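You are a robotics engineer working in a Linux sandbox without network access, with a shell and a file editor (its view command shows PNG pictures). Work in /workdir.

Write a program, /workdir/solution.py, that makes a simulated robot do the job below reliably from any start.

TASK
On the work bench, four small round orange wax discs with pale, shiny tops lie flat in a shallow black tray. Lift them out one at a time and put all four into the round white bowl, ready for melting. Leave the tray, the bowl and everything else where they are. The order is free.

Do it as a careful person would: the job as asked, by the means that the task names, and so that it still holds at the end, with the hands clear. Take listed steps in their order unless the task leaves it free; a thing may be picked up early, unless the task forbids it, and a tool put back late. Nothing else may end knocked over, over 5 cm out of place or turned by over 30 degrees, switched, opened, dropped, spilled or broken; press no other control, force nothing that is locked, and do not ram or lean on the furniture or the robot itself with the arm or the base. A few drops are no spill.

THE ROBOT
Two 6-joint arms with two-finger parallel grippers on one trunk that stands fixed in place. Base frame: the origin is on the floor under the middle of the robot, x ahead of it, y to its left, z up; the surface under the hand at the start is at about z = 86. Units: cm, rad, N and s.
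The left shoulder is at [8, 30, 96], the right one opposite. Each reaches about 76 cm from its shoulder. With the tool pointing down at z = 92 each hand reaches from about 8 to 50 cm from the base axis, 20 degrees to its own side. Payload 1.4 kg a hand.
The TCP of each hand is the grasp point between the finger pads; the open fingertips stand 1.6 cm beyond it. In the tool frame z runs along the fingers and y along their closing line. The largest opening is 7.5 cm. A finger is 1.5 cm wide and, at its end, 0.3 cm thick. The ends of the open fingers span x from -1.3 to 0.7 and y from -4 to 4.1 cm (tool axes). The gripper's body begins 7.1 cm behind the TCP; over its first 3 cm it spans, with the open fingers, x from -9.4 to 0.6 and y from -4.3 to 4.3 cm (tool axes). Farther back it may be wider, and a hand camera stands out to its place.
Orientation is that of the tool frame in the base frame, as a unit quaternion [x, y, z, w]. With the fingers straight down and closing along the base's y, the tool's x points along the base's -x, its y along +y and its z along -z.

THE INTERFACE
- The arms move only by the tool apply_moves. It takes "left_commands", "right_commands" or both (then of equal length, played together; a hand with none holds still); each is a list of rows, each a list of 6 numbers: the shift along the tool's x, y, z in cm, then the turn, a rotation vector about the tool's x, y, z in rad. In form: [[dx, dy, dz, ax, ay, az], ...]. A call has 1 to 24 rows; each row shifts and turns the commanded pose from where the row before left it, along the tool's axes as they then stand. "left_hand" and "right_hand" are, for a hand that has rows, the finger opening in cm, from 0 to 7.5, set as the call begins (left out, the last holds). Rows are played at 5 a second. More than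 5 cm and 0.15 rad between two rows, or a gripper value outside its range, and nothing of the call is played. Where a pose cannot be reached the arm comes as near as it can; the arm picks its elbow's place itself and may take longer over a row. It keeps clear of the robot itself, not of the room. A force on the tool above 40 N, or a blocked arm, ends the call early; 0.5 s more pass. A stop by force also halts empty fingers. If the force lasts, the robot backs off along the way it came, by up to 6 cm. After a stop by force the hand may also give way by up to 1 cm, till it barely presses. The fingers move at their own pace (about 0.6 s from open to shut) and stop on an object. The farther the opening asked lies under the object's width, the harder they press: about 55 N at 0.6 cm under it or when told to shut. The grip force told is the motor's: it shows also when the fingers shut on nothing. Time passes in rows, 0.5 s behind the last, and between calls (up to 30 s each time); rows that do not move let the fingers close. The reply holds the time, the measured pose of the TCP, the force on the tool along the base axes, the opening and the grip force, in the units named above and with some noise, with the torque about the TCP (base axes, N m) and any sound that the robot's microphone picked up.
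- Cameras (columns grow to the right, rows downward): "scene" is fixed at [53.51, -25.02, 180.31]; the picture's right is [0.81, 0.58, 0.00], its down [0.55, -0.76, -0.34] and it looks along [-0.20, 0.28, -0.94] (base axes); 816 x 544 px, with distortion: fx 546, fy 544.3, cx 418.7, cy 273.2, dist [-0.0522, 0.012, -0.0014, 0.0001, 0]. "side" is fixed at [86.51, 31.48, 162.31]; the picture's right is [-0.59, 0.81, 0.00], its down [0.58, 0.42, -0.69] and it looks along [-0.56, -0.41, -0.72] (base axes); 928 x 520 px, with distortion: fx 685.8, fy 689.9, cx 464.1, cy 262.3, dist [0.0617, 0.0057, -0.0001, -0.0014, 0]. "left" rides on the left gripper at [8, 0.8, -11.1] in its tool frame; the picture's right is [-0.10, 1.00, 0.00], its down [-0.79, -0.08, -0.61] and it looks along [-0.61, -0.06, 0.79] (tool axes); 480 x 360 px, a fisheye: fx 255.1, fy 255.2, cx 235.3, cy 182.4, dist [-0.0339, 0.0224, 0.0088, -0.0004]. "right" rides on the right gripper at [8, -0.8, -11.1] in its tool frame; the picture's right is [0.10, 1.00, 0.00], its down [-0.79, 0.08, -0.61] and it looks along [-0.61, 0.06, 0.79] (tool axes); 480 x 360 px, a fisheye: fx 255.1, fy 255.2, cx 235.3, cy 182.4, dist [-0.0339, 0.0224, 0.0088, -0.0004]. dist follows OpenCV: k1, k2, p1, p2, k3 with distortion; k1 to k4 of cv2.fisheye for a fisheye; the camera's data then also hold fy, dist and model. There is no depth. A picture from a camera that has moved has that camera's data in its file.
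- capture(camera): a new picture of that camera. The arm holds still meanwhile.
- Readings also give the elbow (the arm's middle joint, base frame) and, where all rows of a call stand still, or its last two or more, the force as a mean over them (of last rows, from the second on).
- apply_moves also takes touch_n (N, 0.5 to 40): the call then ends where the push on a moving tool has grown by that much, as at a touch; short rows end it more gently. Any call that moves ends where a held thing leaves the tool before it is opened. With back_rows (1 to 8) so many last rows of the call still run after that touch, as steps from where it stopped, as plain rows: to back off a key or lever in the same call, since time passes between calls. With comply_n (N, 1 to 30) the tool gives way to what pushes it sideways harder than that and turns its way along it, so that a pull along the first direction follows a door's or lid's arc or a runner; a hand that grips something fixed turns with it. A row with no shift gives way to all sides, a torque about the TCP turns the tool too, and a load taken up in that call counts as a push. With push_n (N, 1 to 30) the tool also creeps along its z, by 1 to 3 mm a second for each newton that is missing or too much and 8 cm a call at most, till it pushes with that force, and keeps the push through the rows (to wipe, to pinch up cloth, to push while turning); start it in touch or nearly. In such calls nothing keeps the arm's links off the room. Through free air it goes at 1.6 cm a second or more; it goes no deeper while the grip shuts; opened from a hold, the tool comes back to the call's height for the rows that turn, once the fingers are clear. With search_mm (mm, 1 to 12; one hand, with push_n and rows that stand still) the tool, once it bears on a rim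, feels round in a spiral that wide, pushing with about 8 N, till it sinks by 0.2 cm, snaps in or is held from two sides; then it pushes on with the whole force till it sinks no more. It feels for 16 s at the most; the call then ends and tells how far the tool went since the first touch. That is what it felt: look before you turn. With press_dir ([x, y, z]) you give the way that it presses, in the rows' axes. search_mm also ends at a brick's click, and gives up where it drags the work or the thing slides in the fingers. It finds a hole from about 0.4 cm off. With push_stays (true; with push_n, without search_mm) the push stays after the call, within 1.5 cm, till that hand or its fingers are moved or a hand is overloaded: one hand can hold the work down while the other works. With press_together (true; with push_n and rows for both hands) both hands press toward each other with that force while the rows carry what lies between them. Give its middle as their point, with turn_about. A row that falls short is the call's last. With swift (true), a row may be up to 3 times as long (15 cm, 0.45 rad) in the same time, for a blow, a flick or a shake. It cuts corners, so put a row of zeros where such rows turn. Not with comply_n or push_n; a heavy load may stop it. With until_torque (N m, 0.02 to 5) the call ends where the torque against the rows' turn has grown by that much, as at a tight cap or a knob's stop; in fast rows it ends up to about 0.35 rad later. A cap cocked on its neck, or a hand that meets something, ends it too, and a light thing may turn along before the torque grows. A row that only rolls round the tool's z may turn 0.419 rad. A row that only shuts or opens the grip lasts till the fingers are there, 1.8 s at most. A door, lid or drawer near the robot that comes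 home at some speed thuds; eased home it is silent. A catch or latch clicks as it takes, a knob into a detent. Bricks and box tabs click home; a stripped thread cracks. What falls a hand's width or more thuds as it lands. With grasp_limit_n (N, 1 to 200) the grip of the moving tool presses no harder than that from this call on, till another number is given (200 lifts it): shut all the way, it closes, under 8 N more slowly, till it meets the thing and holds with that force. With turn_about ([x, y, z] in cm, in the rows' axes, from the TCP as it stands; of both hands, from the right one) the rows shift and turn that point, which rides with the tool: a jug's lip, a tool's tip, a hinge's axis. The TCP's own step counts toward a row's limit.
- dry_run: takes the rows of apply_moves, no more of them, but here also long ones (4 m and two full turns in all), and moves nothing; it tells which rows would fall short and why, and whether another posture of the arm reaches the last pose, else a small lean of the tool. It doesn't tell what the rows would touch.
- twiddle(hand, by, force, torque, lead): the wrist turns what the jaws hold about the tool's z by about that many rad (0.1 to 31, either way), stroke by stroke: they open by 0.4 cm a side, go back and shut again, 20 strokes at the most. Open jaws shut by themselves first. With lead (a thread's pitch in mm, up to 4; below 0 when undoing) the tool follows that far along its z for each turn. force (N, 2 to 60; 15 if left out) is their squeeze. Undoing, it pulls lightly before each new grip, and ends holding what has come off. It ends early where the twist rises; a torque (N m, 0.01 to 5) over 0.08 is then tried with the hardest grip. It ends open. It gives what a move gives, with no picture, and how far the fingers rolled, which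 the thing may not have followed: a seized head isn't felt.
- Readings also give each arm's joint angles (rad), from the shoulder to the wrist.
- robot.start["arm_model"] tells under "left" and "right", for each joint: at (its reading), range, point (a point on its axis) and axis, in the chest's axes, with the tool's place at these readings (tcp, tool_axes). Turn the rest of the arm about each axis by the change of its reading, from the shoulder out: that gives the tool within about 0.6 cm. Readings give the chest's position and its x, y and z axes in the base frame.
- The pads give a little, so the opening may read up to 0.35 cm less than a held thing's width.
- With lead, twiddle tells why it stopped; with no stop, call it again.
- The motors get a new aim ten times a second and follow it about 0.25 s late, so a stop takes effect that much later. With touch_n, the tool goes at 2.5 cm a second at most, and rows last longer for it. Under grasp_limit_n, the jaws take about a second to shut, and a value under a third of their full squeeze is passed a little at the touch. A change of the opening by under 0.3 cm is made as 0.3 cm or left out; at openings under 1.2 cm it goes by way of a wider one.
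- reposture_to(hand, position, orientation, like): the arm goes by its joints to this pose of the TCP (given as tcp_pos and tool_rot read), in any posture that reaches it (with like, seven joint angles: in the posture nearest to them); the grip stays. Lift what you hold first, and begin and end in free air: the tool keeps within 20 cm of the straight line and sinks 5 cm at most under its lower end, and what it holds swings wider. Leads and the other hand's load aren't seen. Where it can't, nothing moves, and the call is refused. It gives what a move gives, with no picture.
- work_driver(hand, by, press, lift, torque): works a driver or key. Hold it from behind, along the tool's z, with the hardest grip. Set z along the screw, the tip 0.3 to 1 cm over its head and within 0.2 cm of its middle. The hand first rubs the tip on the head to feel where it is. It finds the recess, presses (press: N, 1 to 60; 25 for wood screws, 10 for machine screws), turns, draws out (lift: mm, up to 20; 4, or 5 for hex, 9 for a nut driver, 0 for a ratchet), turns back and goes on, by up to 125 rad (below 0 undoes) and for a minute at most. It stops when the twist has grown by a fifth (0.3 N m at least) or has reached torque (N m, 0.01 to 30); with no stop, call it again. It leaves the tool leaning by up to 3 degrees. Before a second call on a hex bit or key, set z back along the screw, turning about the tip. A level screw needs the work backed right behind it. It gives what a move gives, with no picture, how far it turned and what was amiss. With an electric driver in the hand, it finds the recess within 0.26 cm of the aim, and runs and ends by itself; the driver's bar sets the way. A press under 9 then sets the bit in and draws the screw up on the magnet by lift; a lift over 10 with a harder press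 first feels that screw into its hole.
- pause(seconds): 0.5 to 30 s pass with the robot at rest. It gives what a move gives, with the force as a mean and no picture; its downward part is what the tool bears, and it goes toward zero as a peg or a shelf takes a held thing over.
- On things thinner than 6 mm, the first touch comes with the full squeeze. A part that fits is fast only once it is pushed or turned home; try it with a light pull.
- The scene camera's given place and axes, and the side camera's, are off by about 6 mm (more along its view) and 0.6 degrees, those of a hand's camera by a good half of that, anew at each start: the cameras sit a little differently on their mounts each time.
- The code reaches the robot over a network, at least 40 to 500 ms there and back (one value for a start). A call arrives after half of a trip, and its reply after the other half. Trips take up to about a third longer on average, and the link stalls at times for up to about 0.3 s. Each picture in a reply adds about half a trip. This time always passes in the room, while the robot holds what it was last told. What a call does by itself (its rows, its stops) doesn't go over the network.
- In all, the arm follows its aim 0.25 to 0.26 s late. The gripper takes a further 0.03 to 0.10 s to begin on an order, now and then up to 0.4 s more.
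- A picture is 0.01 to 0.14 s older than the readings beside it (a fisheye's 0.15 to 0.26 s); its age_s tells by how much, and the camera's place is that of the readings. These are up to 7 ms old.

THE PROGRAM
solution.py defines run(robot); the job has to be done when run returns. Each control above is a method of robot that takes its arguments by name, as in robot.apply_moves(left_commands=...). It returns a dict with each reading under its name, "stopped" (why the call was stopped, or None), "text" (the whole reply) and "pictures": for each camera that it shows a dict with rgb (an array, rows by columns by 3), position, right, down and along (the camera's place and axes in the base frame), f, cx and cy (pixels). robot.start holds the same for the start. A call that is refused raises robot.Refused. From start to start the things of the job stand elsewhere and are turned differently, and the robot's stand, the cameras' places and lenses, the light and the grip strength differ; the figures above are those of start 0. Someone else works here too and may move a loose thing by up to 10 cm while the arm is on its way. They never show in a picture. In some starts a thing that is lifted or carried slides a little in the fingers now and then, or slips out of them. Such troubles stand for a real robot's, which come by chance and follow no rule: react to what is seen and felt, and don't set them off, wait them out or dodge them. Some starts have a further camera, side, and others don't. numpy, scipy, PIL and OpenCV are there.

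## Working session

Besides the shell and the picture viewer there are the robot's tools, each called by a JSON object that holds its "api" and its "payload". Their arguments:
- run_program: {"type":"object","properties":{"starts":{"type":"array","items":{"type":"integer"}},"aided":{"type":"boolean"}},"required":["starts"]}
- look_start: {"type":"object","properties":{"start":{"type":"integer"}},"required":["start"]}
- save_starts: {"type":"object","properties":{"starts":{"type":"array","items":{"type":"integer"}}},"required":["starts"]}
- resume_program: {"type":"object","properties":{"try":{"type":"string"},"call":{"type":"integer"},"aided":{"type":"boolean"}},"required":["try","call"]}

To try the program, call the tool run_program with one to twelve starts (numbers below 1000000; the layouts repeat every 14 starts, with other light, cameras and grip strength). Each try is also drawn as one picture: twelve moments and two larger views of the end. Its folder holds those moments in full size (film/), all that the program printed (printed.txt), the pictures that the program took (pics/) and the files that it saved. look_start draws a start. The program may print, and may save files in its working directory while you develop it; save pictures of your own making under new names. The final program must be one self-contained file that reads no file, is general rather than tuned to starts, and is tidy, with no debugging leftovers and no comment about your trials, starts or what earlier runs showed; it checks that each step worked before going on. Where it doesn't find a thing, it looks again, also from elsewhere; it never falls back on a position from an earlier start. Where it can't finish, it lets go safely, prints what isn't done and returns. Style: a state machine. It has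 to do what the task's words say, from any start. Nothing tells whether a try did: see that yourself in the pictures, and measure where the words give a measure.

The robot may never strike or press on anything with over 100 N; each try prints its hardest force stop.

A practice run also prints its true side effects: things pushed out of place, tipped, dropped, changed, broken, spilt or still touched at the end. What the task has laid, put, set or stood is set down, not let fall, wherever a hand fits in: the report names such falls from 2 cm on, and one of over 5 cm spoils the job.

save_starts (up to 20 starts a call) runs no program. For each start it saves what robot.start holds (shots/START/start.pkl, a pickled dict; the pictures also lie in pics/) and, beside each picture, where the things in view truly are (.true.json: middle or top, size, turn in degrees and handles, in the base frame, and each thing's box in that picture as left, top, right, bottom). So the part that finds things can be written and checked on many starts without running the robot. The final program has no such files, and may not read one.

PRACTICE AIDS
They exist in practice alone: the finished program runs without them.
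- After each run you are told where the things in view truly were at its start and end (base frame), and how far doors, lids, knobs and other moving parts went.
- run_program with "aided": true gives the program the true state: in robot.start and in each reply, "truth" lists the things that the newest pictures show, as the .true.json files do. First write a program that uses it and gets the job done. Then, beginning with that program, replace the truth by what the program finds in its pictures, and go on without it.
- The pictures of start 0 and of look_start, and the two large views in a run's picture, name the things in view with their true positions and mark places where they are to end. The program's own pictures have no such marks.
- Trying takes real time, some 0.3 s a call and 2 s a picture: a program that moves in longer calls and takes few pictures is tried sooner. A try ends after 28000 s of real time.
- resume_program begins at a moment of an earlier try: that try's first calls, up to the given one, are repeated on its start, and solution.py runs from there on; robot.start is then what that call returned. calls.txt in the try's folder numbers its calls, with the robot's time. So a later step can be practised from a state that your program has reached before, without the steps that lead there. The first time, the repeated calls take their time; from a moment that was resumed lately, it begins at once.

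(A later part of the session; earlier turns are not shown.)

View /workdir/dev/o.png

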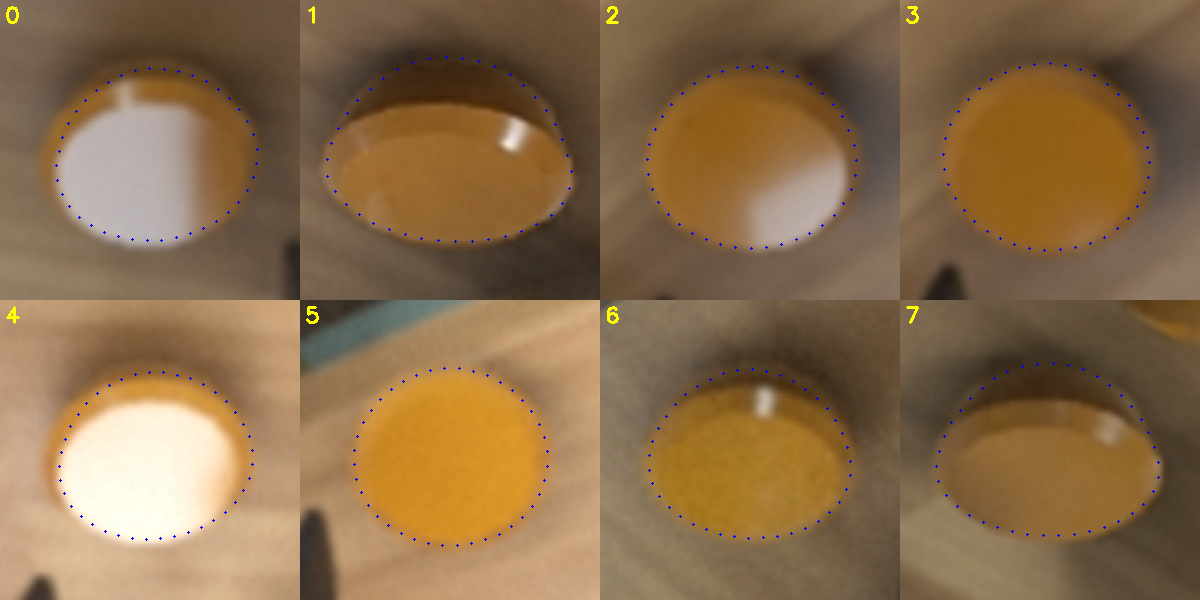

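```bash
cd /workdir/dev; ls; wc -l a_vision.py b_plan.py c_job.py z_dev.py; cat build.sh; cat a_vision.py
```

```text
a_vision.py
aided.py
b_plan.py
build.sh
c_job.py
cal1.py
cal2.py
cal3.py
cal4.py
cal5.py
ed.py
kin.py
logs.py
logs2.py
logwrap.py
m0.png
m1.png
m2.png
mont.py
o.png
o2.png
old
p_fit.py
p_vision.py
sol.py
t_det.py
t_fit2.py
t_flip.py
t_grasp.py
t_grips.py
t_hand.py
t_in.py
t_joint.py
t_lay.py
t_ov.py
t_pics.py
t_plan.py
t_plan2.py
t_scene.py
t_scene2.py
t_shape.py
t_stop.py
t_sum.py
t_sum2.py
t_tray.py
t_wall.py
t_wood.py
x_drop.py
x_lag.py
x_walls.py
z_dev.py
  376 a_vision.py
  330 b_plan.py
  276 c_job.py
   40 z_dev.py
 1022 total
#!/bin/bash
cd /workdir/dev
if [ "$1" = final ]; then cat a_vision.py b_plan.py c_job.py | grep -v '#DBG' > ../solution.py
else cat a_vision.py b_plan.py c_job.py z_dev.py > ../solution.py; fi
cat a_vision.py b_plan.py c_job.py z_dev.py > sol.py
python3 -c "import ast;ast.parse(open('/workdir/solution.py').read())"
"""Lift four wax discs out of the black tray, one at a time, and set them into the white bowl.

The fixed camera gives the layout, the hand cameras guide the last centimetres. A disc that is
too far for the arm at the bowl is first moved within its reach by the other arm. One that lies
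against a wall is first shoved clear with a fingertip.
Lengths are in cm. A disc's place is the middle of its foot, the bowl's the middle of its rim.
"""
from collections import namedtuple
from itertools import chain, islice, product

import cv2
import numpy as np
from scipy.ndimage import map_coordinates
from scipy.optimize import least_squares
from scipy.spatial.transform import Rotation

UP = np.array([0.0, 0.0, 1.0])

# The things
DISC_COUNT = 4
DISC_RADIUS = 1.87
DISC_PROFILE = np.array([(DISC_RADIUS, 0.2), (1.81, 0.54), (1.70, 0.88), (1.52, 1.21), (1.31, 1.55)])  # radius, height
BENCH_Z = 86.0
FLOOR_Z = BENCH_Z + 0.4  # inside the tray and the bowl
TRAY_HALF = np.array([13.5, 8.5])
TRAY_WALL = 0.35
TRAY_RIM_Z = BENCH_Z + 2.0
BOWL_RADIUS = 7.5
BOWL_FLOOR_RADIUS = 4.35
BOWL_RIM_Z = BENCH_Z + 6.1
BOWL_DEPTH = BOWL_RIM_Z - FLOOR_Z
WORK_MIDDLE, WORK_HALF = np.array([52.0, 0.0]), np.array([24.0, 50.0])  # the part of the bench that is searched

# The robot; points are in the tool frame
UPPER_ARM, FOREARM, WRIST_LINK = 26.4, 25.2, 7.37
WRIST_BEND = np.radians(100)
WRIST = np.array([-4.3, 0.0, -16.7])
TIP = np.array([0.6, 0.0, 1.6])  # between the fingertips' lowest corners
CAMERA = np.array([8.0, 0.0, -11.1])
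FINGER_PROFILE = np.array([  # distance from the tip, x of the slanting edge, thickness
    (0.0, -0.8, 0.33), (0.9, -1.3, 0.53), (1.8, -2.1, 0.72), (4.0, -4.0, 1.35), (5.6, -6.0, 1.85), (7.0, -9.4, 2.3)])
FINGER_EDGE = np.array([  # a finger's outline in the hand camera, y counted from the pad
    (-0.7, 0.09, 1.6), (-0.5, 0.06, 1.6), (-0.27, 0.04, 1.6), (-0.1, 0.03, 1.6), (0.1, 0.03, 1.6),
    (0.25, 0.03, 1.6), (0.4, 0.04, 1.6), (0.55, 0.1, 1.6), (0.6, 0.2, 1.6), (0.6, 0.3, 1.53),
    (0.6, 0.36, 1.27), (0.6, 0.41, 1.06), (0.6, 0.46, 0.85), (0.6, 0.52, 0.6), (0.6, 0.58, 0.33),
    (0.6, 0.63, 0.05), (0.6, 0.67, -0.25)])

# The handling
LEAST_LEAN = 8  # degrees that the fingers lean away from the shoulder
EASY_LEAN = 29
BOWL_LEAN = 18  # leaves the fingers the same room at both their edges
LEAN_AHEAD, LEAN_UP = 2.4, 0.7  # degrees of lean for each cm of a glide
FRICTION_LAG = 1.2  # how far the joints' friction alone may keep the hand above its aim
OPENING = 4.6
GRIP_FORCE = 15
GRIP_PRESS = 0.5  # how far under the ground the hand is aimed while it grips
SURE_WIDTH = (3.5, 3.85)  # a narrower grip sits on the disc's slope, a wider one holds something else too
SHOVE_LENGTH = 3.6
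LOW_CARRY = 4.2
TRAVEL_Z = BOWL_RIM_Z + 3.5
MOST_ATTEMPTS = 30


# ---------------------------------------------------------------- geometry

def unit(v):
    return v / (np.linalg.norm(v, axis=-1, keepdims=True) + 1e-9)


def gap(a, b):
    """Distance as seen from above."""
    return np.linalg.norm(a[..., :2] - b[..., :2], axis=-1)


def at_height(point, z):
    return np.array([point[0], point[1], z])


def ramp(x, low, high):
    return np.clip((x - low) / (high - low), 0.0, 1.0)


def ring(radius, z, count):
    a = np.linspace(0, 2 * np.pi, count, endpoint=False)
    return np.stack([radius * np.cos(a), radius * np.sin(a), np.full(count, z)], axis=1)


def grid(centre, half, step, z):
    hx, hy = np.broadcast_to(half, 2)
    x, y = np.meshgrid(np.arange(-hx, hx + 1e-6, step), np.arange(-hy, hy + 1e-6, step), indexing="ij")
    return np.stack([centre[0] + x.ravel(), centre[1] + y.ravel(), np.full(x.size, z)], axis=1)


def ahead_of(rot):
    """The level direction across the hand's closing line, toward which the fingers lean."""
    return unit(np.cross(rot[:, 1], UP))


def lean_of(rot):
    return np.degrees(np.arctan2(rot[:, 2] @ ahead_of(rot), -rot[2, 2]))


def hand_body():
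    """Points on the open fingers, between their tips and under the camera; from the tip, in tool axes."""
    back = np.r_[np.arange(0, 3, 0.4), np.arange(3.4, 7.1, 0.6)]
    edge, thickness = (np.interp(back, FINGER_PROFILE[:, 0], FINGER_PROFILE[:, k]) for k in (1, 2))
    fingers = [(x, side * (OPENING / 2 + y), TIP[2] - b) for b, e, t in zip(back, edge, thickness)
               for x in (e, (e + TIP[0]) / 2, TIP[0]) for y in (0, t) for side in (-1, 1)]
    between = [(TIP[0], y, TIP[2]) for y in np.linspace(-OPENING / 2, OPENING / 2, 12)]
    camera = [(x, y, -9.5) for x in (6.0, 8.0, 10.0) for y in (-2.0, 0.0, 2.0)]
    return np.array(fingers + between + camera) - TIP


DISC = np.vstack([ring(radius, z, 36) for radius, z in DISC_PROFILE])
UPTURNED_DISC = DISC * [1, 1, -1] + DISC_PROFILE[-1, 1] * UP
HAND = hand_body()


# ---------------------------------------------------------------- seeing

class View:
    """A picture with its camera, and how orange, black, white and glaring each pixel is."""

    def __init__(self, picture):
        self.rgb = np.asarray(picture["rgb"], np.float32)
        self.origin = np.array(picture["position"], float)
        self.axes = np.array([picture["right"], picture["down"], picture["along"]], float)
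        self.focal = np.array([picture["f"], picture.get("fy", picture["f"])])
        self.centre = np.array([picture["cx"], picture["cy"]])
        self.dist = np.r_[picture.get("dist", []), np.zeros(5)]
        self.fisheye = picture.get("model") == "fisheye"
        self.smooth = cv2.GaussianBlur(self.rgb, (0, 0), 0.7)
        red, green, blue = np.moveaxis(np.log(self.smooth + 10), 2, 0)
        warmth = red - blue
        self.orange = np.clip(warmth, 0, 1.6)
        self.wood = np.median(warmth[warmth > np.percentile(warmth, 70)])
        self.black = -self.orange - 0.5 * red
        self.white = np.minimum(blue, green) - np.clip(warmth, 0, 1)
        self.whitest = np.percentile(self.white, 99)
        self.glare = ramp(self.smooth.min(axis=2), 150, 200)

    def project(self, points):
        c = (points - self.origin) @ self.axes.T
        k = self.dist
        if self.fisheye:
            r = np.hypot(c[..., 0], c[..., 1]) + 1e-9
            t = np.minimum(np.arctan2(r, c[..., 2]), 1.6)
            t = t * (1 + t**2 * (k[0] + t**2 * (k[1] + t**2 * (k[2] + t**2 * k[3]))))
            xy = c[..., :2] * (t / r)[..., None]
        else:
            depth = np.maximum(c[..., 2], 1.0)
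            x, y = np.clip(c[..., 0] / depth, -1.3, 1.3), np.clip(c[..., 1] / depth, -1.3, 1.3)
            r2 = x * x + y * y
            s = 1 + r2 * (k[0] + r2 * (k[1] + r2 * k[4]))
            xy = np.stack([x * s + 2 * k[2] * x * y + k[3] * (r2 + 2 * x * x),
                           y * s + 2 * k[3] * x * y + k[2] * (r2 + 2 * y * y)], axis=-1)
        return xy * self.focal + self.centre

    def sees(self, uv, margin=3):
        size = np.array(self.rgb.shape[1::-1])
        return np.all((uv >= margin) & (uv < size - margin), axis=-1)

    def pixels_per_cm(self, point):
        return self.focal[0] / np.linalg.norm(point - self.origin)


def sample(image, uv):
    if image.ndim == 3:
        return np.stack([sample(image[..., c], uv) for c in range(3)], axis=-1)
    return map_coordinates(image, [uv[..., 1], uv[..., 0]], order=1, mode="nearest")


def peaks(points, score, least, apart, most):
    score, found = score.copy(), []
    while len(found) < most and score.max() > least:
        k = score.argmax()
        found.append((points[k], score[k]))
        score[gap(points, points[k]) < apart] = -np.inf
    return found


def soften(miss, scale):
    return np.sign(miss) * scale * np.sqrt(np.log1p((miss / scale) ** 2))


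def find_edges(view, inner, outer, uv, normals, reach):
    """Along each normal: the pixel where `inner` drops to `outer`, and how steep the drop is."""
    def line(steps):
        return uv[:, None] + steps[..., None] * normals[:, None]

    steps = np.arange(-reach, reach + 0.01, 0.5)
    drop = sample(inner, line(steps - 1.75)) - sample(outer, line(steps + 1.75))
    best = np.argmax(drop * (1 - 0.35 * (steps / reach) ** 2), axis=1)
    offset = steps[best]
    for _ in range(2):
        colour = sample(view.rgb, line(offset[:, None] + np.linspace(-2.5, 2.5, 11)))
        span = colour[:, 0] - colour[:, -1]
        share = np.einsum("nkc,nc->nk", colour - colour[:, -1:], span) / (np.sum(span**2, axis=1)[:, None] + 1)
        offset = offset + np.clip(0.5 * (np.clip(share, 0, 1).sum(axis=1) - 5.5), -1, 1)
    return uv + offset[:, None] * normals, drop[np.arange(len(uv)), best] * view.sees(uv)


def outward_normals(uv, tangents):
    normals = unit(tangents[:, ::-1] * [1, -1])
    return normals * np.sign(np.sum(normals * (uv - uv.mean(axis=0))))


def silhouette(view, points, count):
    """Points spread evenly round the outline of a convex body, and their normals in the picture."""
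    uv = view.project(points)
    order = cv2.convexHull(uv.astype(np.float32), returnPoints=False).ravel()
    after = np.roll(order, -1)
    edges = uv[after] - uv[order]
    ends = np.r_[0, np.cumsum(np.linalg.norm(edges, axis=1))]
    along = (np.arange(count) + 0.5) / count * ends[-1]
    k = np.searchsorted(ends, along) - 1
    share = ((along - ends[k]) / (ends[k + 1] - ends[k]))[:, None]
    return points[order[k]] * (1 - share) + points[after[k]] * share, outward_normals(uv[order[k]], edges[k])


def locate_fingers(view, tcp, rot, opening):
    """The shift of the hand camera, in tool axes, that puts the fingers where it sees them, and the fit's quality."""
    fingers = [tcp + ((FINGER_EDGE + [0, opening / 2, 0]) * [1, side, 1]) @ rot.T for side in (-1, 1)]
    normals = np.vstack([outward_normals(uv, np.gradient(uv, axis=0)) for uv in map(view.project, fingers)])
    points = np.vstack(fingers)
    dark = -np.log(view.smooth.max(axis=2) + 20)
    shifts = np.mgrid[-1.4:1.41:0.1, -1.4:1.41:0.1, -1.6:1.61:0.4].reshape(3, -1).T @ view.axes
    uv = view.project(points - shifts[:, None])
    contrast = np.clip(sample(dark, uv - 1.5 * normals) - sample(dark, uv + 2 * normals), -0.2, 0.3)
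    shift = shifts[contrast.mean(axis=1).argmax()]

    def miss(shift):
        return np.sum((view.project(points - shift) - found) * normals, axis=1)

    for reach in (3, 2, 1.5):
        found, drop = find_edges(view, dark, dark, view.project(points - shift), normals, reach)
        weight = ramp(drop, 0.06, 0.16)
        shift = least_squares(lambda s: np.r_[weight * miss(s), s], shift, loss="soft_l1", f_scale=0.5).x
    return rot.T @ shift, np.mean(weight * (abs(miss(shift)) < 0.8))


def spot_discs(view, places, most=8):
    """Places among those given where an orange patch of a disc's size stands out, with a score, best first."""
    middle = places + 0.8 * UP
    sight = unit(middle - view.origin)
    across = unit(np.cross(sight, UP))
    rise = abs(sight[:, 2:])
    upright = np.cross(across, sight) * np.minimum(DISC_RADIUS, 1.6 * rise + 0.7 * np.sqrt(1 - rise**2))
    uv = view.project(middle)
    axes = np.stack([view.project(middle + DISC_RADIUS * across) - uv, view.project(middle + upright) - uv], axis=1)
    inside = uv[:, None] + np.vstack([ring(0.78, 0, 14), ring(0.4, 0, 6)])[:, :2] @ axes
    around = uv[:, None] + ring(1.3, 0, 16)[:, :2] @ axes
    orange = sample(view.orange, inside)
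    glare = sample(view.glare, inside) * (1 - ramp(sample(view.glare, around).mean(axis=1), 0.1, 0.4))[:, None]
    rank = np.round(13.4 + 0.25 * glare.sum(axis=1, keepdims=True)).astype(int)
    wax = np.take_along_axis(np.sort(orange, axis=1), rank, axis=1)
    filled = np.maximum(np.minimum(orange, wax), glare * wax).mean(axis=1)
    outside = np.sort(sample(view.orange, around), axis=1)
    score = filled - outside[:, 4:13].mean(axis=1) * 0.8 - outside[:, 13:].mean(axis=1) * 0.2
    score *= view.sees(inside, 0).all(axis=1) & (wax[:, 0] > view.wood + 0.25)
    return peaks(places, score, 0.2, 2.8, most)


def fit_disc(view, place, body=DISC, tilt=(0, 0, 0)):
    """Fit a disc's outline. Gives its place, its axis and the share of the outline that was found."""
    def pose(x, points):
        return Rotation.from_rotvec(x[3:]).apply(points) + x[:3]

    def miss(x):
        return np.sum((view.project(pose(x, outline)) - found) * normals, axis=1)

    outer = abs(view.orange - np.median(sample(view.orange, view.project(place + ring(3.2, 0, 24)))))
    inner = np.maximum(outer, view.glare)
    x = guess = np.r_[place, tilt]
    freedom = np.array([1.5, 1.5, 1.5, 0.08, 0.08, 0.08])
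    for reach in np.maximum(view.pixels_per_cm(place) * np.array([0.45, 0.3, 0.15, 0.1]), 1.5):
        points, normals = silhouette(view, pose(x, body), 56)
        outline = Rotation.from_rotvec(-x[3:]).apply(points - x[:3])
        found, drop = find_edges(view, inner, outer, view.project(points), normals, reach)
        weight = ramp(drop, 0.06, 0.2)
        x = least_squares(lambda x: np.r_[weight * soften(miss(x), reach / 3), (x - guess) / freedom], x).x
    place = at_height(x, pose(x, body)[:, 2].min() - body[:, 2].min())
    return place, Rotation.from_rotvec(x[3:]).apply(UP), np.mean(weight * (abs(miss(x)) < 1.0))


def find_disc(view, expected, within):
    """The best fit of the disc that is nearest to the expected place, or None. It may lie upturned or propped up."""
    spots = spot_discs(view, grid(expected, within + 1, 0.25, expected[2]))
    if not spots:
        return None
    spot = min((spot for spot, _ in spots), key=lambda spot: gap(spot, expected))
    sight = unit(spot + 0.8 * UP - view.origin)
    level = unit(sight * [1, 1, 0])
    flat = [expected] + [spot + depth * sight + beyond * level for depth in (-3, -1.5, 0, 1.5) for beyond in (0, 0.4)]
    propped = [(spot + depth * sight + 0.2 * UP - 0.7 * np.cross(tilt, UP), body, tilt)
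               for depth in (-3, -1) for body in (DISC, UPTURNED_DISC) for tilt in ring(0.6, 0, 8)]
    place, axis, quality = None, None, 0.0
    for guesses, gain in ((product(flat, [DISC]), 0), (product(flat, [UPTURNED_DISC]), 0.03), (propped, 0.12)):
        if quality < 0.97 - gain:
            fit = max((fit_disc(view, *guess) for guess in guesses), key=lambda fit: fit[2])
            dbg('fit', gain, fit[0], np.degrees(fit[1][:2]), fit[2])  #DBG
            if fit[2] >= quality + gain:
                place, axis, quality = fit
    dbg('disc', place, 'd', place - expected, 'axis', np.degrees(axis[:2]), 'q', quality)  #DBG
    on_sight = place + sight * (expected[2] - place[2]) / sight[2]
    near = min(gap(place, expected), gap(on_sight, expected)) < within
    return (place, axis, quality) if near and quality > 0.5 else None


def fit_bowl(view, place):
    """Fit the bowl's rim. Gives its middle and the share of it that was found."""
    def rim(x):
        return view.project(Rotation.from_rotvec([x[3], x[4], 0]).apply(ring(BOWL_RADIUS - 0.04, 0, 72)) + x[:3])

    def miss(x):
        return np.sum((rim(x) - found) * normals, axis=1)

    x = guess = np.r_[place, 0, 0]
    scale = view.pixels_per_cm(place)
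    freedom = np.array([3.0, 3.0, 1.5, 0.05, 0.05] if view.fisheye else [3.0, 3.0, 0.1, 0.003, 0.003])
    for reach in np.maximum(scale * np.array([0.9, 0.6, 0.3, 0.15, 0.1]), 1.5):
        uv = rim(x)
        normals = outward_normals(uv, np.roll(uv, 1, axis=0) - np.roll(uv, -1, axis=0))
        found, drop = find_edges(view, view.white, view.white, uv, normals, reach)
        weight = ramp(drop, 0.08, 0.25)
        x = least_squares(lambda x: np.r_[weight * soften(miss(x), reach / 3), (x - guess) / freedom], x).x
    return x[:3], np.mean(weight * (abs(miss(x)) < max(1.2, 0.1 * scale)))


def find_bowl(view, places):
    """The white bowl, searched among the places given, or None."""
    inside, around = (view.project(places[:, None] + ring(BOWL_RADIUS + d, 0, 32)) for d in (-0.9, 0.9))
    white = sample(view.white, inside)
    contrast = np.clip(white - sample(view.white, around), -0.2, 0.5) * view.sees(around)
    score = np.mean(contrast * ramp(white, view.whitest - 1.0, view.whitest - 0.5), axis=1)
    fits = [fit_bowl(view, place) for place, _ in peaks(places, score, 0.08, 4.0, 3)]
    place, quality = max(fits, key=lambda fit: fit[1], default=(None, 0.0))
    dbg('bowl', place, quality)  #DBG
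    return place if quality > 0.5 else None


def fit_tray(view, middle, heading):
    """Fit the tray's outline. Gives its middle, its turn and the share of the outline that was found."""
    def pose(x, points):
        return Rotation.from_euler("z", x[2]).apply(points) + at_height(x, 0)

    def miss(x):
        return np.sum((view.project(pose(x, outline)) - found) * normals, axis=1)

    body = np.vstack([ring(1.2, 0, 16) + at_height((TRAY_HALF - 1.2 - inset) * corner, z)
                      for inset, z in ((0.0, TRAY_RIM_Z), (0.35, BENCH_Z + 0.2)) for corner in product((-1, 1), repeat=2)])
    x = np.r_[middle[:2], heading]
    for reach in np.maximum(view.pixels_per_cm(middle) * np.array([1.5, 0.8, 0.4, 0.2]), 1.5):
        points, normals = silhouette(view, pose(x, body), 100)
        outline = Rotation.from_euler("z", -x[2]).apply(points - at_height(x, 0))
        found, drop = find_edges(view, view.black, view.black, view.project(points), normals, reach)
        weight = ramp(drop, 0.08, 0.25)
        x = least_squares(lambda x: weight * soften(miss(x), reach / 3), x).x
    quality = np.mean(weight * (abs(miss(x)) < max(1.2, 0.25 * view.pixels_per_cm(middle))))
    return at_height(x, FLOOR_Z), Rotation.from_euler("z", x[2]).as_matrix(), quality


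def find_tray(view, places):
    """The black tray's middle and turn, searched among the places given, or None."""
    a, b = np.linspace(-0.88, 0.88, 14), np.linspace(-0.82, 0.82, 9)
    outward = np.array([(0, s) for s in (-1, 1) for _ in a] + [(s, 0) for s in (-1, 1) for _ in b])
    rim = np.array([(t, s) for s in (-1, 1) for t in a] + [(s, t) for s in (-1, 1) for t in b]) * TRAY_HALF
    guesses = []
    for heading in np.radians(np.arange(0, 180, 6)):
        turn = Rotation.from_euler("z", heading).as_matrix()[:, :2].T
        inside, around = (sample(view.black, view.project(places[:, None] + (rim + d * outward) @ turn)) for d in (-0.6, 1.4))
        score = np.clip(inside - around, -0.2, 0.7).mean(axis=1)
        guesses.append((score.max(), places[score.argmax()], heading))
    middle, turn, quality = fit_tray(view, *max(guesses, key=lambda guess: guess[0])[1:])
    dbg('tray', middle, np.degrees(np.arctan2(turn[1, 0], turn[0, 0])), quality)  #DBG
    return (middle, turn) if quality > 0.45 else None
```

```bash
cd /workdir/dev; cat b_plan.py
```

```text
# ---------------------------------------------------------------- the layout

class Layout:
    """The bowl, the tray and the discs as one picture shows them. The bowl and tray given stand in if it doesn't."""

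    def __init__(self, view, bowl=None, tray=None):
        self.view = view
        found = find_bowl(view, grid(WORK_MIDDLE, WORK_HALF, 0.8, BOWL_RIM_Z))
        self.bowl, self.tray = bowl if found is None else found, tray
        self.inside, self.outside = [], []
        if self.bowl is None:
            return
        places = grid(WORK_MIDDLE, WORK_HALF, 0.5, FLOOR_Z)
        for place, score in spot_discs(view, places[gap(places, self.bowl) > BOWL_RADIUS - 1.5]):
            quality = fit_disc(view, place)[2]
            dbg('cand', place, score, quality)  #DBG
            if quality > 0.62 and score + quality > 1.1:
                self.outside.append(spot_discs(view, grid(place, 0.5, 0.125, FLOOR_Z), 1)[0][0])
        places = grid(self.bowl, BOWL_FLOOR_RADIUS, 0.2, FLOOR_Z)
        self.inside = [place for place, _ in spot_discs(view, places[gap(places, self.bowl) < BOWL_FLOOR_RADIUS])]
        if self.outside:
            self.tray = find_tray(view, grid(np.median(self.outside, axis=0), 16, 1.0, TRAY_RIM_Z - 0.3)) or tray
            self.outside = [self.settle(disc) for disc in self.outside]

    def settle(self, disc):
        """The disc put on its ground, and out of the tray's wall if it seems to be a little way in."""
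        if self.beyond_tray(disc) < 0:
            middle, turn = self.tray
            along, room = (disc - middle) @ turn, np.r_[TRAY_HALF - TRAY_WALL - DISC_RADIUS, np.inf]
            disc = disc + turn @ np.clip(np.clip(along, -room, room) - along, -0.5, 0.5)
        return at_height(disc, self.ground(disc))

    def beyond_tray(self, points):
        """How far the points lie outside the tray's rim; negative inside it."""
        if self.tray is None:
            return np.full(points.shape[:-1], np.inf)
        middle, turn = self.tray
        return np.max(abs(((points - middle) @ turn)[..., :2]) - TRAY_HALF, axis=-1)

    def ground(self, points):
        return np.where(self.beyond_tray(points) < 0, FLOOR_Z, BENCH_Z)

    def room(self, points, without=None):
        """How far the points are from the tray's wall, the bowl and the discs."""
        wall = abs(self.beyond_tray(points) + TRAY_WALL / 2) - TRAY_WALL / 2
        discs = [gap(points, disc) - DISC_RADIUS for disc in self.outside if disc is not without]
        return np.min([wall, gap(points, self.bowl) - BOWL_RADIUS] + discs, axis=0)

    def is_propped(self, disc):
        """Whether the disc is so close to the wall or to another disc that it must be leaning on it."""
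        return self.room(disc, disc) < 1.45 < gap(disc, self.bowl) - BOWL_RADIUS

    def relief(self, points, margin, without=None):
        """The height of what lies under the points or within the margin of them."""
        beyond = self.beyond_tray(points)
        top = np.where((beyond > -TRAY_WALL - margin) & (beyond < margin), TRAY_RIM_Z, self.ground(points))
        r = gap(points, self.bowl)
        bowl = np.interp(r + margin, [BOWL_FLOOR_RADIUS, BOWL_RADIUS - 0.1], [FLOOR_Z, BOWL_RIM_Z])
        top = np.where(r < BOWL_RADIUS + 3 * margin, bowl, top)
        for disc in self.inside + self.outside:
            if disc is not without:
                height = np.interp(gap(points, disc) - margin, *DISC_PROFILE[::-1].T, right=-np.inf)
                top = np.maximum(top, disc[2] + height)
        return top

    def overlap(self, points, margin, without=None):
        """How much higher the points would have to be to clear everything by the margin."""
        return max(np.max(self.relief(points, margin, without) - points[..., 2]), 0.0)

    def is_bare_bench(self, place, radius=7.0):
        """Whether there is only wood, tray, bowl and discs round this place: no other thing and no edge."""
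        points = place + np.vstack([ring(share * radius, 0, 24) for share in (0.2, 0.45, 0.7, 1.0)])
        wooden = abs(sample(self.view.orange, self.view.project(points)) - self.view.wood) < 0.25
        known = (self.beyond_tray(points) < 1.5) | (gap(points, self.bowl) < BOWL_RADIUS + 3)
        return np.all(wooden | known | np.any([gap(points, disc) < 3 for disc in self.outside], axis=0))


# ---------------------------------------------------------------- planning

# A way to take on a disc, with the hand turned by `swing` and leaning by at least `lean`.
# The hand comes down `aside` of the disc, then grips it or moves by `shove`.
# `relay` is the plan for setting it down for the other arm. Costs count as degrees of lean.
Plan = namedtuple("Plan", "cost arm place swing lean aside shove relay", defaults=(0, LEAST_LEAN, np.zeros(3), None, None))


def cheapest(plans):
    return min(plans, key=lambda plan: plan.cost)


def grip_tip(disc, rot):
    """Where the tip goes so that the pads meet the disc's foot at its widest."""
    return disc - max(0.7 - 0.012 * lean_of(rot), 0.2) * ahead_of(rot)


def hindrance(layout, tips, rot, place, disc, slack=0.0):
    """The cost of what is in the way of the hand at these tips, or of its camera's sight of the place."""
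    hand = tips[:, None] + HAND @ rot.T
    if np.any((gap(hand, layout.bowl) < BOWL_RADIUS + 0.5) & (hand[..., 2] < BOWL_RIM_Z + 0.3)):
        return np.inf
    cost = sum(weight * layout.overlap(hand, margin + slack, disc) for margin, weight in ((0.05, 25), (0.25, 8), (0.5, 3)))
    foot, camera = place + ring(DISC_RADIUS, 0.4, 8), tips[0] + UP + rot @ (CAMERA - TIP)
    return cost + 4 * layout.overlap(np.linspace(foot, np.broadcast_to(camera, foot.shape), 30), 0.1, disc)


def stances(arm, layout, place):
    """The turns that the hand can take at a place, each as a plan with only its own cost."""
    near_bowl = gap(place, layout.bowl) < BOWL_RADIUS + 8
    swings = [0] + [sign * swing for swing in range(15, 76 if near_bowl else 61, 15) for sign in (1, -1)]
    for swing, lean in product(swings, (LEAST_LEAN, 22, 32, 40) if near_bowl else (LEAST_LEAN,)):
        rot = arm.attitude(place + 4 * UP, swing, lean)
        if lean == LEAST_LEAN or lean_of(rot) < lean + 0.5:
            yield Plan(lean_of(rot) + 0.1 * abs(swing), arm, place, swing, lean), rot


def plan_grip(arm, layout, disc, place=None, slack=0.0):
    """The best way for the arm to straddle the disc where it lies, or at another place."""
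    best = Plan(np.inf, arm, disc if place is None else place)
    for plan, rot in stances(arm, layout, best.place):
        if plan.cost < best.cost:
            cost = hindrance(layout, grip_tip(plan.place, rot)[None], rot, plan.place, disc, slack)
            best = cheapest([best, plan._replace(cost=plan.cost + cost)])
            if plan.swing == 0 and cost < 0.5:
                break
    return best


def plan_shove(arm, layout, disc):
    """The best way for the arm to push the disc into the open with the pad of one finger."""
    best = Plan(np.inf, arm, disc)
    steps = np.linspace(0, SHOVE_LENGTH, 10)[:, None]
    height = TRAY_RIM_Z + 0.4 - disc[2] if layout.is_propped(disc) else 0.5
    for (plan, rot), side, slant in product(stances(arm, layout, disc), (-1, 1), np.radians([0, 15, -15, 30, -30])):
        way = -side * np.cos(slant) * rot[:, 1] + np.sin(slant) * ahead_of(rot)
        room = layout.room(disc + steps * way, disc)
        blocked = room.min() < min(room[0], DISC_RADIUS) - 0.05 or room[-1] < min(room[0] + 0.7, 4.0)
        if blocked or plan.cost > best.cost:
            continue
        outlook = 5 * max(4.0 - room[-1], 0) + 15 * (not layout.is_bare_bench(disc + SHOVE_LENGTH * way, 4.0))
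        for distance, risk in ((2.2, 0), (1.95, 3), (1.7, 8)):
            aside = height * UP - distance * way - side * OPENING / 2 * rot[:, 1]
            cost = hindrance(layout, grip_tip(disc + aside, rot) + steps * way, rot, disc, disc) + outlook + risk
            best = cheapest([best, plan._replace(cost=plan.cost + cost, aside=aside, shove=SHOVE_LENGTH * way)])
    return best


def plan_relay(helper, placer, layout, disc, weighed):
    """Where the helper best sets the disc down for the placer: in the tray if that is easy, else on the bare bench."""
    middle = (disc + layout.bowl) / 2
    places = grid(middle, [14, 18], 0.5, BENCH_Z)
    places[:, 2] = layout.ground(places)
    places = places[(layout.room(places, disc) > 4.0) & (gap(places, layout.bowl) > BOWL_RADIUS + 6)]
    reach = np.maximum(gap(places, placer.pivot), gap(places, helper.pivot))
    places = places[np.argsort(np.maximum(reach, 47) + 0.02 * gap(places, middle))]
    in_tray = iter(places[places[:, 2] > BENCH_Z])
    on_bench = filter(layout.is_bare_bench, places[places[:, 2] == BENCH_Z])
    best = Plan(np.inf, helper, disc)
    for candidates in (in_tray, on_bench):
        for place in islice(candidates, 40):
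            laying, taking = (weighed(plan_grip(arm, layout, disc, place, 0.4)) for arm in (helper, placer))
            best = cheapest([best, laying._replace(cost=max(laying.cost, taking.cost))])
        if best.cost <= EASY_LEAN + 2:
            break
    return best


def plan_in_bowl(layout, load, rot):
    """The tip's place, from the bowl's middle, at which the held disc gets lowest, out of the way of the next."""
    body = np.vstack([HAND, load]) @ rot.T
    spots = grid(layout.bowl, 2.6, 0.2, 0.0)
    tips = at_height(-load.mean(axis=0) @ rot.T, 0) + spots
    heights = np.max(layout.relief(tips[:, None] + body, 0.3) - body[:, 2], axis=1)
    apart = np.min([np.full(len(spots), 4.0)] + [gap(spots, disc) for disc in layout.inside], axis=0)
    ahead = (spots - layout.bowl) @ ahead_of(rot)
    k = np.argmin(heights - 0.2 * apart - 0.1 * gap(spots, layout.bowl) - 0.02 * ahead)
    return at_height(tips[k], heights[k]) - layout.bowl


# ---------------------------------------------------------------- the arms

class Setback(Exception):
    """A step didn't work out."""


class Arm:
    """One arm. Poses are those of its fingertips (TIP), with the hand's turn as its camera has shown it to be."""

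    def __init__(self, robot, side):
        self.robot, self.side = robot, side
        joints = np.array(robot.start["arm_model"][side]["point"]) + robot.start["chest position"]
        self.pivot, self.shoulder = joints[:2]
        self.twist = np.eye(3)  # from the turn that the motors read to the true one
        self.camera_shift = None
        self.note(robot.start)
        self.aim = self.tcp, self.read_rot

    def note(self, reply):
        self.tcp = np.array(reply[f"{self.side}_tcp_pos"])
        self.read_rot = Rotation.from_quat(reply[f"{self.side}_tool_rot"]).as_matrix()
        self.opening = reply[f"{self.side}_gripper_width"]

    @property
    def rot(self):
        return self.read_rot @ self.twist

    @property
    def tip(self):
        return self.tcp + self.rot @ TIP

    @property
    def swing(self):
        """Degrees by which the hand is turned from facing straight away from the shoulder."""
        out, ahead = self.tip - self.pivot, ahead_of(self.rot)
        return np.degrees(np.arctan2(np.cross(out, ahead)[2], out @ ahead))

    @property
    def holding(self):
        return 2 * DISC_PROFILE[-1, 0] < self.opening < OPENING - 0.4

    def attitude(self, tip, swing=0, least=LEAST_LEAN):
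        """The most upright turn of the hand with which the arm reaches this point."""
        out = tip - self.pivot
        leans = np.radians(np.arange(min(least, 60), 61))
        angles = np.stack([np.full(len(leans), np.arctan2(out[1], out[0]) + np.radians(swing)), -leans], axis=1)
        rots = Rotation.from_euler("ZY", angles).as_matrix() @ np.diag([-1.0, 1.0, -1.0])
        read = rots @ self.twist.T
        wrist = tip - rots @ TIP + read @ WRIST
        radial = unit((wrist - self.pivot) * [1, 1, 0])
        pitch = np.arctan2(read[:, 2, 2], np.sum(read[:, :, 2] * radial, axis=1))
        far = gap(wrist, self.pivot) - gap(self.shoulder, self.pivot) - WRIST_LINK * np.cos(pitch)
        high = wrist[:, 2] - self.shoulder[2] - WRIST_LINK * np.sin(pitch)
        span = np.hypot(far, high)
        sag = np.arccos(np.clip((span**2 + FOREARM**2 - UPPER_ARM**2) / (2 * span * FOREARM), -1, 1))
        reached = (span < UPPER_ARM + FOREARM - 0.7) & (np.arctan2(high, far) - sag - pitch < WRIST_BEND)
        return rots[reached.argmax() if reached.any() else -1]

    def pose_over(self, place, height, swing=0, least=LEAST_LEAN):
        """The pose over a place from which a glide ends there as upright as the reach allows."""
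        lean = lean_of(self.attitude(place + 4 * UP, swing, least)) + LEAN_UP * height
        return place + height * UP, self.attitude(place + height * UP, swing, lean)

    def leaning_to(self, tip):
        """The turn at a point nearby that keeps the shoulder from reversing, and so its friction steady."""
        lean = lean_of(self.rot) + (tip - self.tip) @ (LEAN_AHEAD * ahead_of(self.rot) + LEAN_UP * UP)
        return self.attitude(tip, self.swing, max(lean, 0))

    def play(self, aims, pace=1.0, rest=1, opening=None, **options):
        """Lead the commanded pose through these poses of the TCP, at so many cm a row."""
        tcp, rot = self.aim
        rows, path = [], []
        for goal, goal_rot in aims:
            turn = Rotation.from_matrix(rot.T @ goal_rot).as_rotvec()
            count = int(max(1, np.ceil(np.linalg.norm(goal - tcp) / pace), np.ceil(np.linalg.norm(turn) / 0.08)))
            shift = (goal - tcp) / count
            for _ in range(count):
                rows.append(np.r_[rot.T @ shift, turn / count].tolist())
                tcp, rot = tcp + shift, rot @ Rotation.from_rotvec(turn / count).as_matrix()
                path.append((tcp, rot))
        rows += [[0.0] * 6] * rest
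        path += [(tcp, rot)] * rest
        if opening is not None:
            options[f"{self.side}_hand"] = opening
        for k in range(0, len(rows), 24):
            reply = self.robot.apply_moves(**{f"{self.side}_commands": rows[k:k + 24]}, **options)
            self.note(reply)
            self.aim = path[k:k + 24][-1]
            short = "out of reach" in reply["text"]
            dbg('mv', self.side[0], reply['clock'], 'tip', self.tip, 'lag', self.tcp - self.aim[0], 'tilt', lean_of(self.rot), 'w', self.opening, reply[f'{self.side}_grasp_force'], 'F', np.array(reply[f'{self.side}_wrist_force']), 'SHORT' if short else '', reply['stopped'] or '')  #DBG
            if reply["stopped"] or short or np.linalg.norm(self.tcp - self.aim[0]) > 4:
                self.aim = self.tcp, self.read_rot  # the robot goes on from where it has got to
                if reply["stopped"]:
                    raise Setback(reply["stopped"])
                return

    def go(self, *poses, **options):
        """Pass through these poses (tip, turn), to within the joints' friction."""
        self.play([(tip - rot @ TIP, rot @ self.twist.T) for tip, rot in poses], **options)

    def glide(self, tip):
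        """A short move by just what is missing to this point, which cancels the friction's lag."""
        (tcp, aim_rot), rot = self.aim, self.leaning_to(tip)
        self.play([(tcp + tip - rot @ TIP - self.tcp, aim_rot @ self.read_rot.T @ rot @ self.twist.T)], pace=0.7, rest=2)

    def lower(self, tip):
        """Glide down to this point in short steps, or till something bears the hand. Gives the height that is left."""
        push = 0.0
        while self.tip[2] > tip[2] + 0.15:
            goal = at_height(tip, max(self.tip[2] - 0.7, tip[2]))
            self.glide(goal)
            push = max(push + self.tip[2] - goal[2], 0.0)
            lag = self.tcp[2] - self.aim[0][2]
            if push > 0.5 and lag > FRICTION_LAG or push > 2 * FRICTION_LAG:
                left = self.tip[2] - tip[2]
                dbg('stop', 'arrived' if left < 0.45 else 'BLOCKED', left, push, lag)  #DBG
                self.play([(self.aim[0] + min(push - 0.1, 0.7) * UP, self.aim[1])])
                return left
        return self.tip[2] - tip[2]

    def lift(self, z, **options):
        if self.tip[2] < z - 1:
            tip = at_height(self.tip, z)
            self.go((tip, self.leaning_to(tip)), rest=0, **options)

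    def park(self):
        """Straight up, then out of the fixed cameras' sight."""
        home = at_height(self.pivot + [24, 10 * np.sign(self.pivot[1]), 0], TRAVEL_Z + 2)
        self.lift(TRAVEL_Z, pace=1.2)
        if gap(self.tip, home) > 2:
            self.go((home, self.attitude(home, least=15)), pace=3.5)

    def view(self, picture=None):
        view = View(picture or self.robot.capture(camera=self.side)["pictures"][self.side])
        if self.camera_shift is None:
            shift, quality = locate_fingers(view, self.tcp, self.read_rot, self.opening)
            dbg('fingers', self.side, shift, quality)  #DBG
            if quality > 0.75:
                self.camera_shift = shift
        turn = self.rot @ self.read_rot.T
        view.origin = self.tcp + turn @ (view.origin - self.tcp)
        view.axes = view.axes @ turn.T
        if self.camera_shift is not None:
            view.origin += self.rot @ self.camera_shift
        return view

    def level(self, axis, point):
        """Take this axis, as just seen, to be upright; gives where a point seen with it then lies."""
        turn = Rotation.from_rotvec(np.cross(axis, UP)).as_matrix()
        self.twist = self.read_rot.T @ turn @ self.rot
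        return self.tcp + turn @ (point - self.tcp)
```

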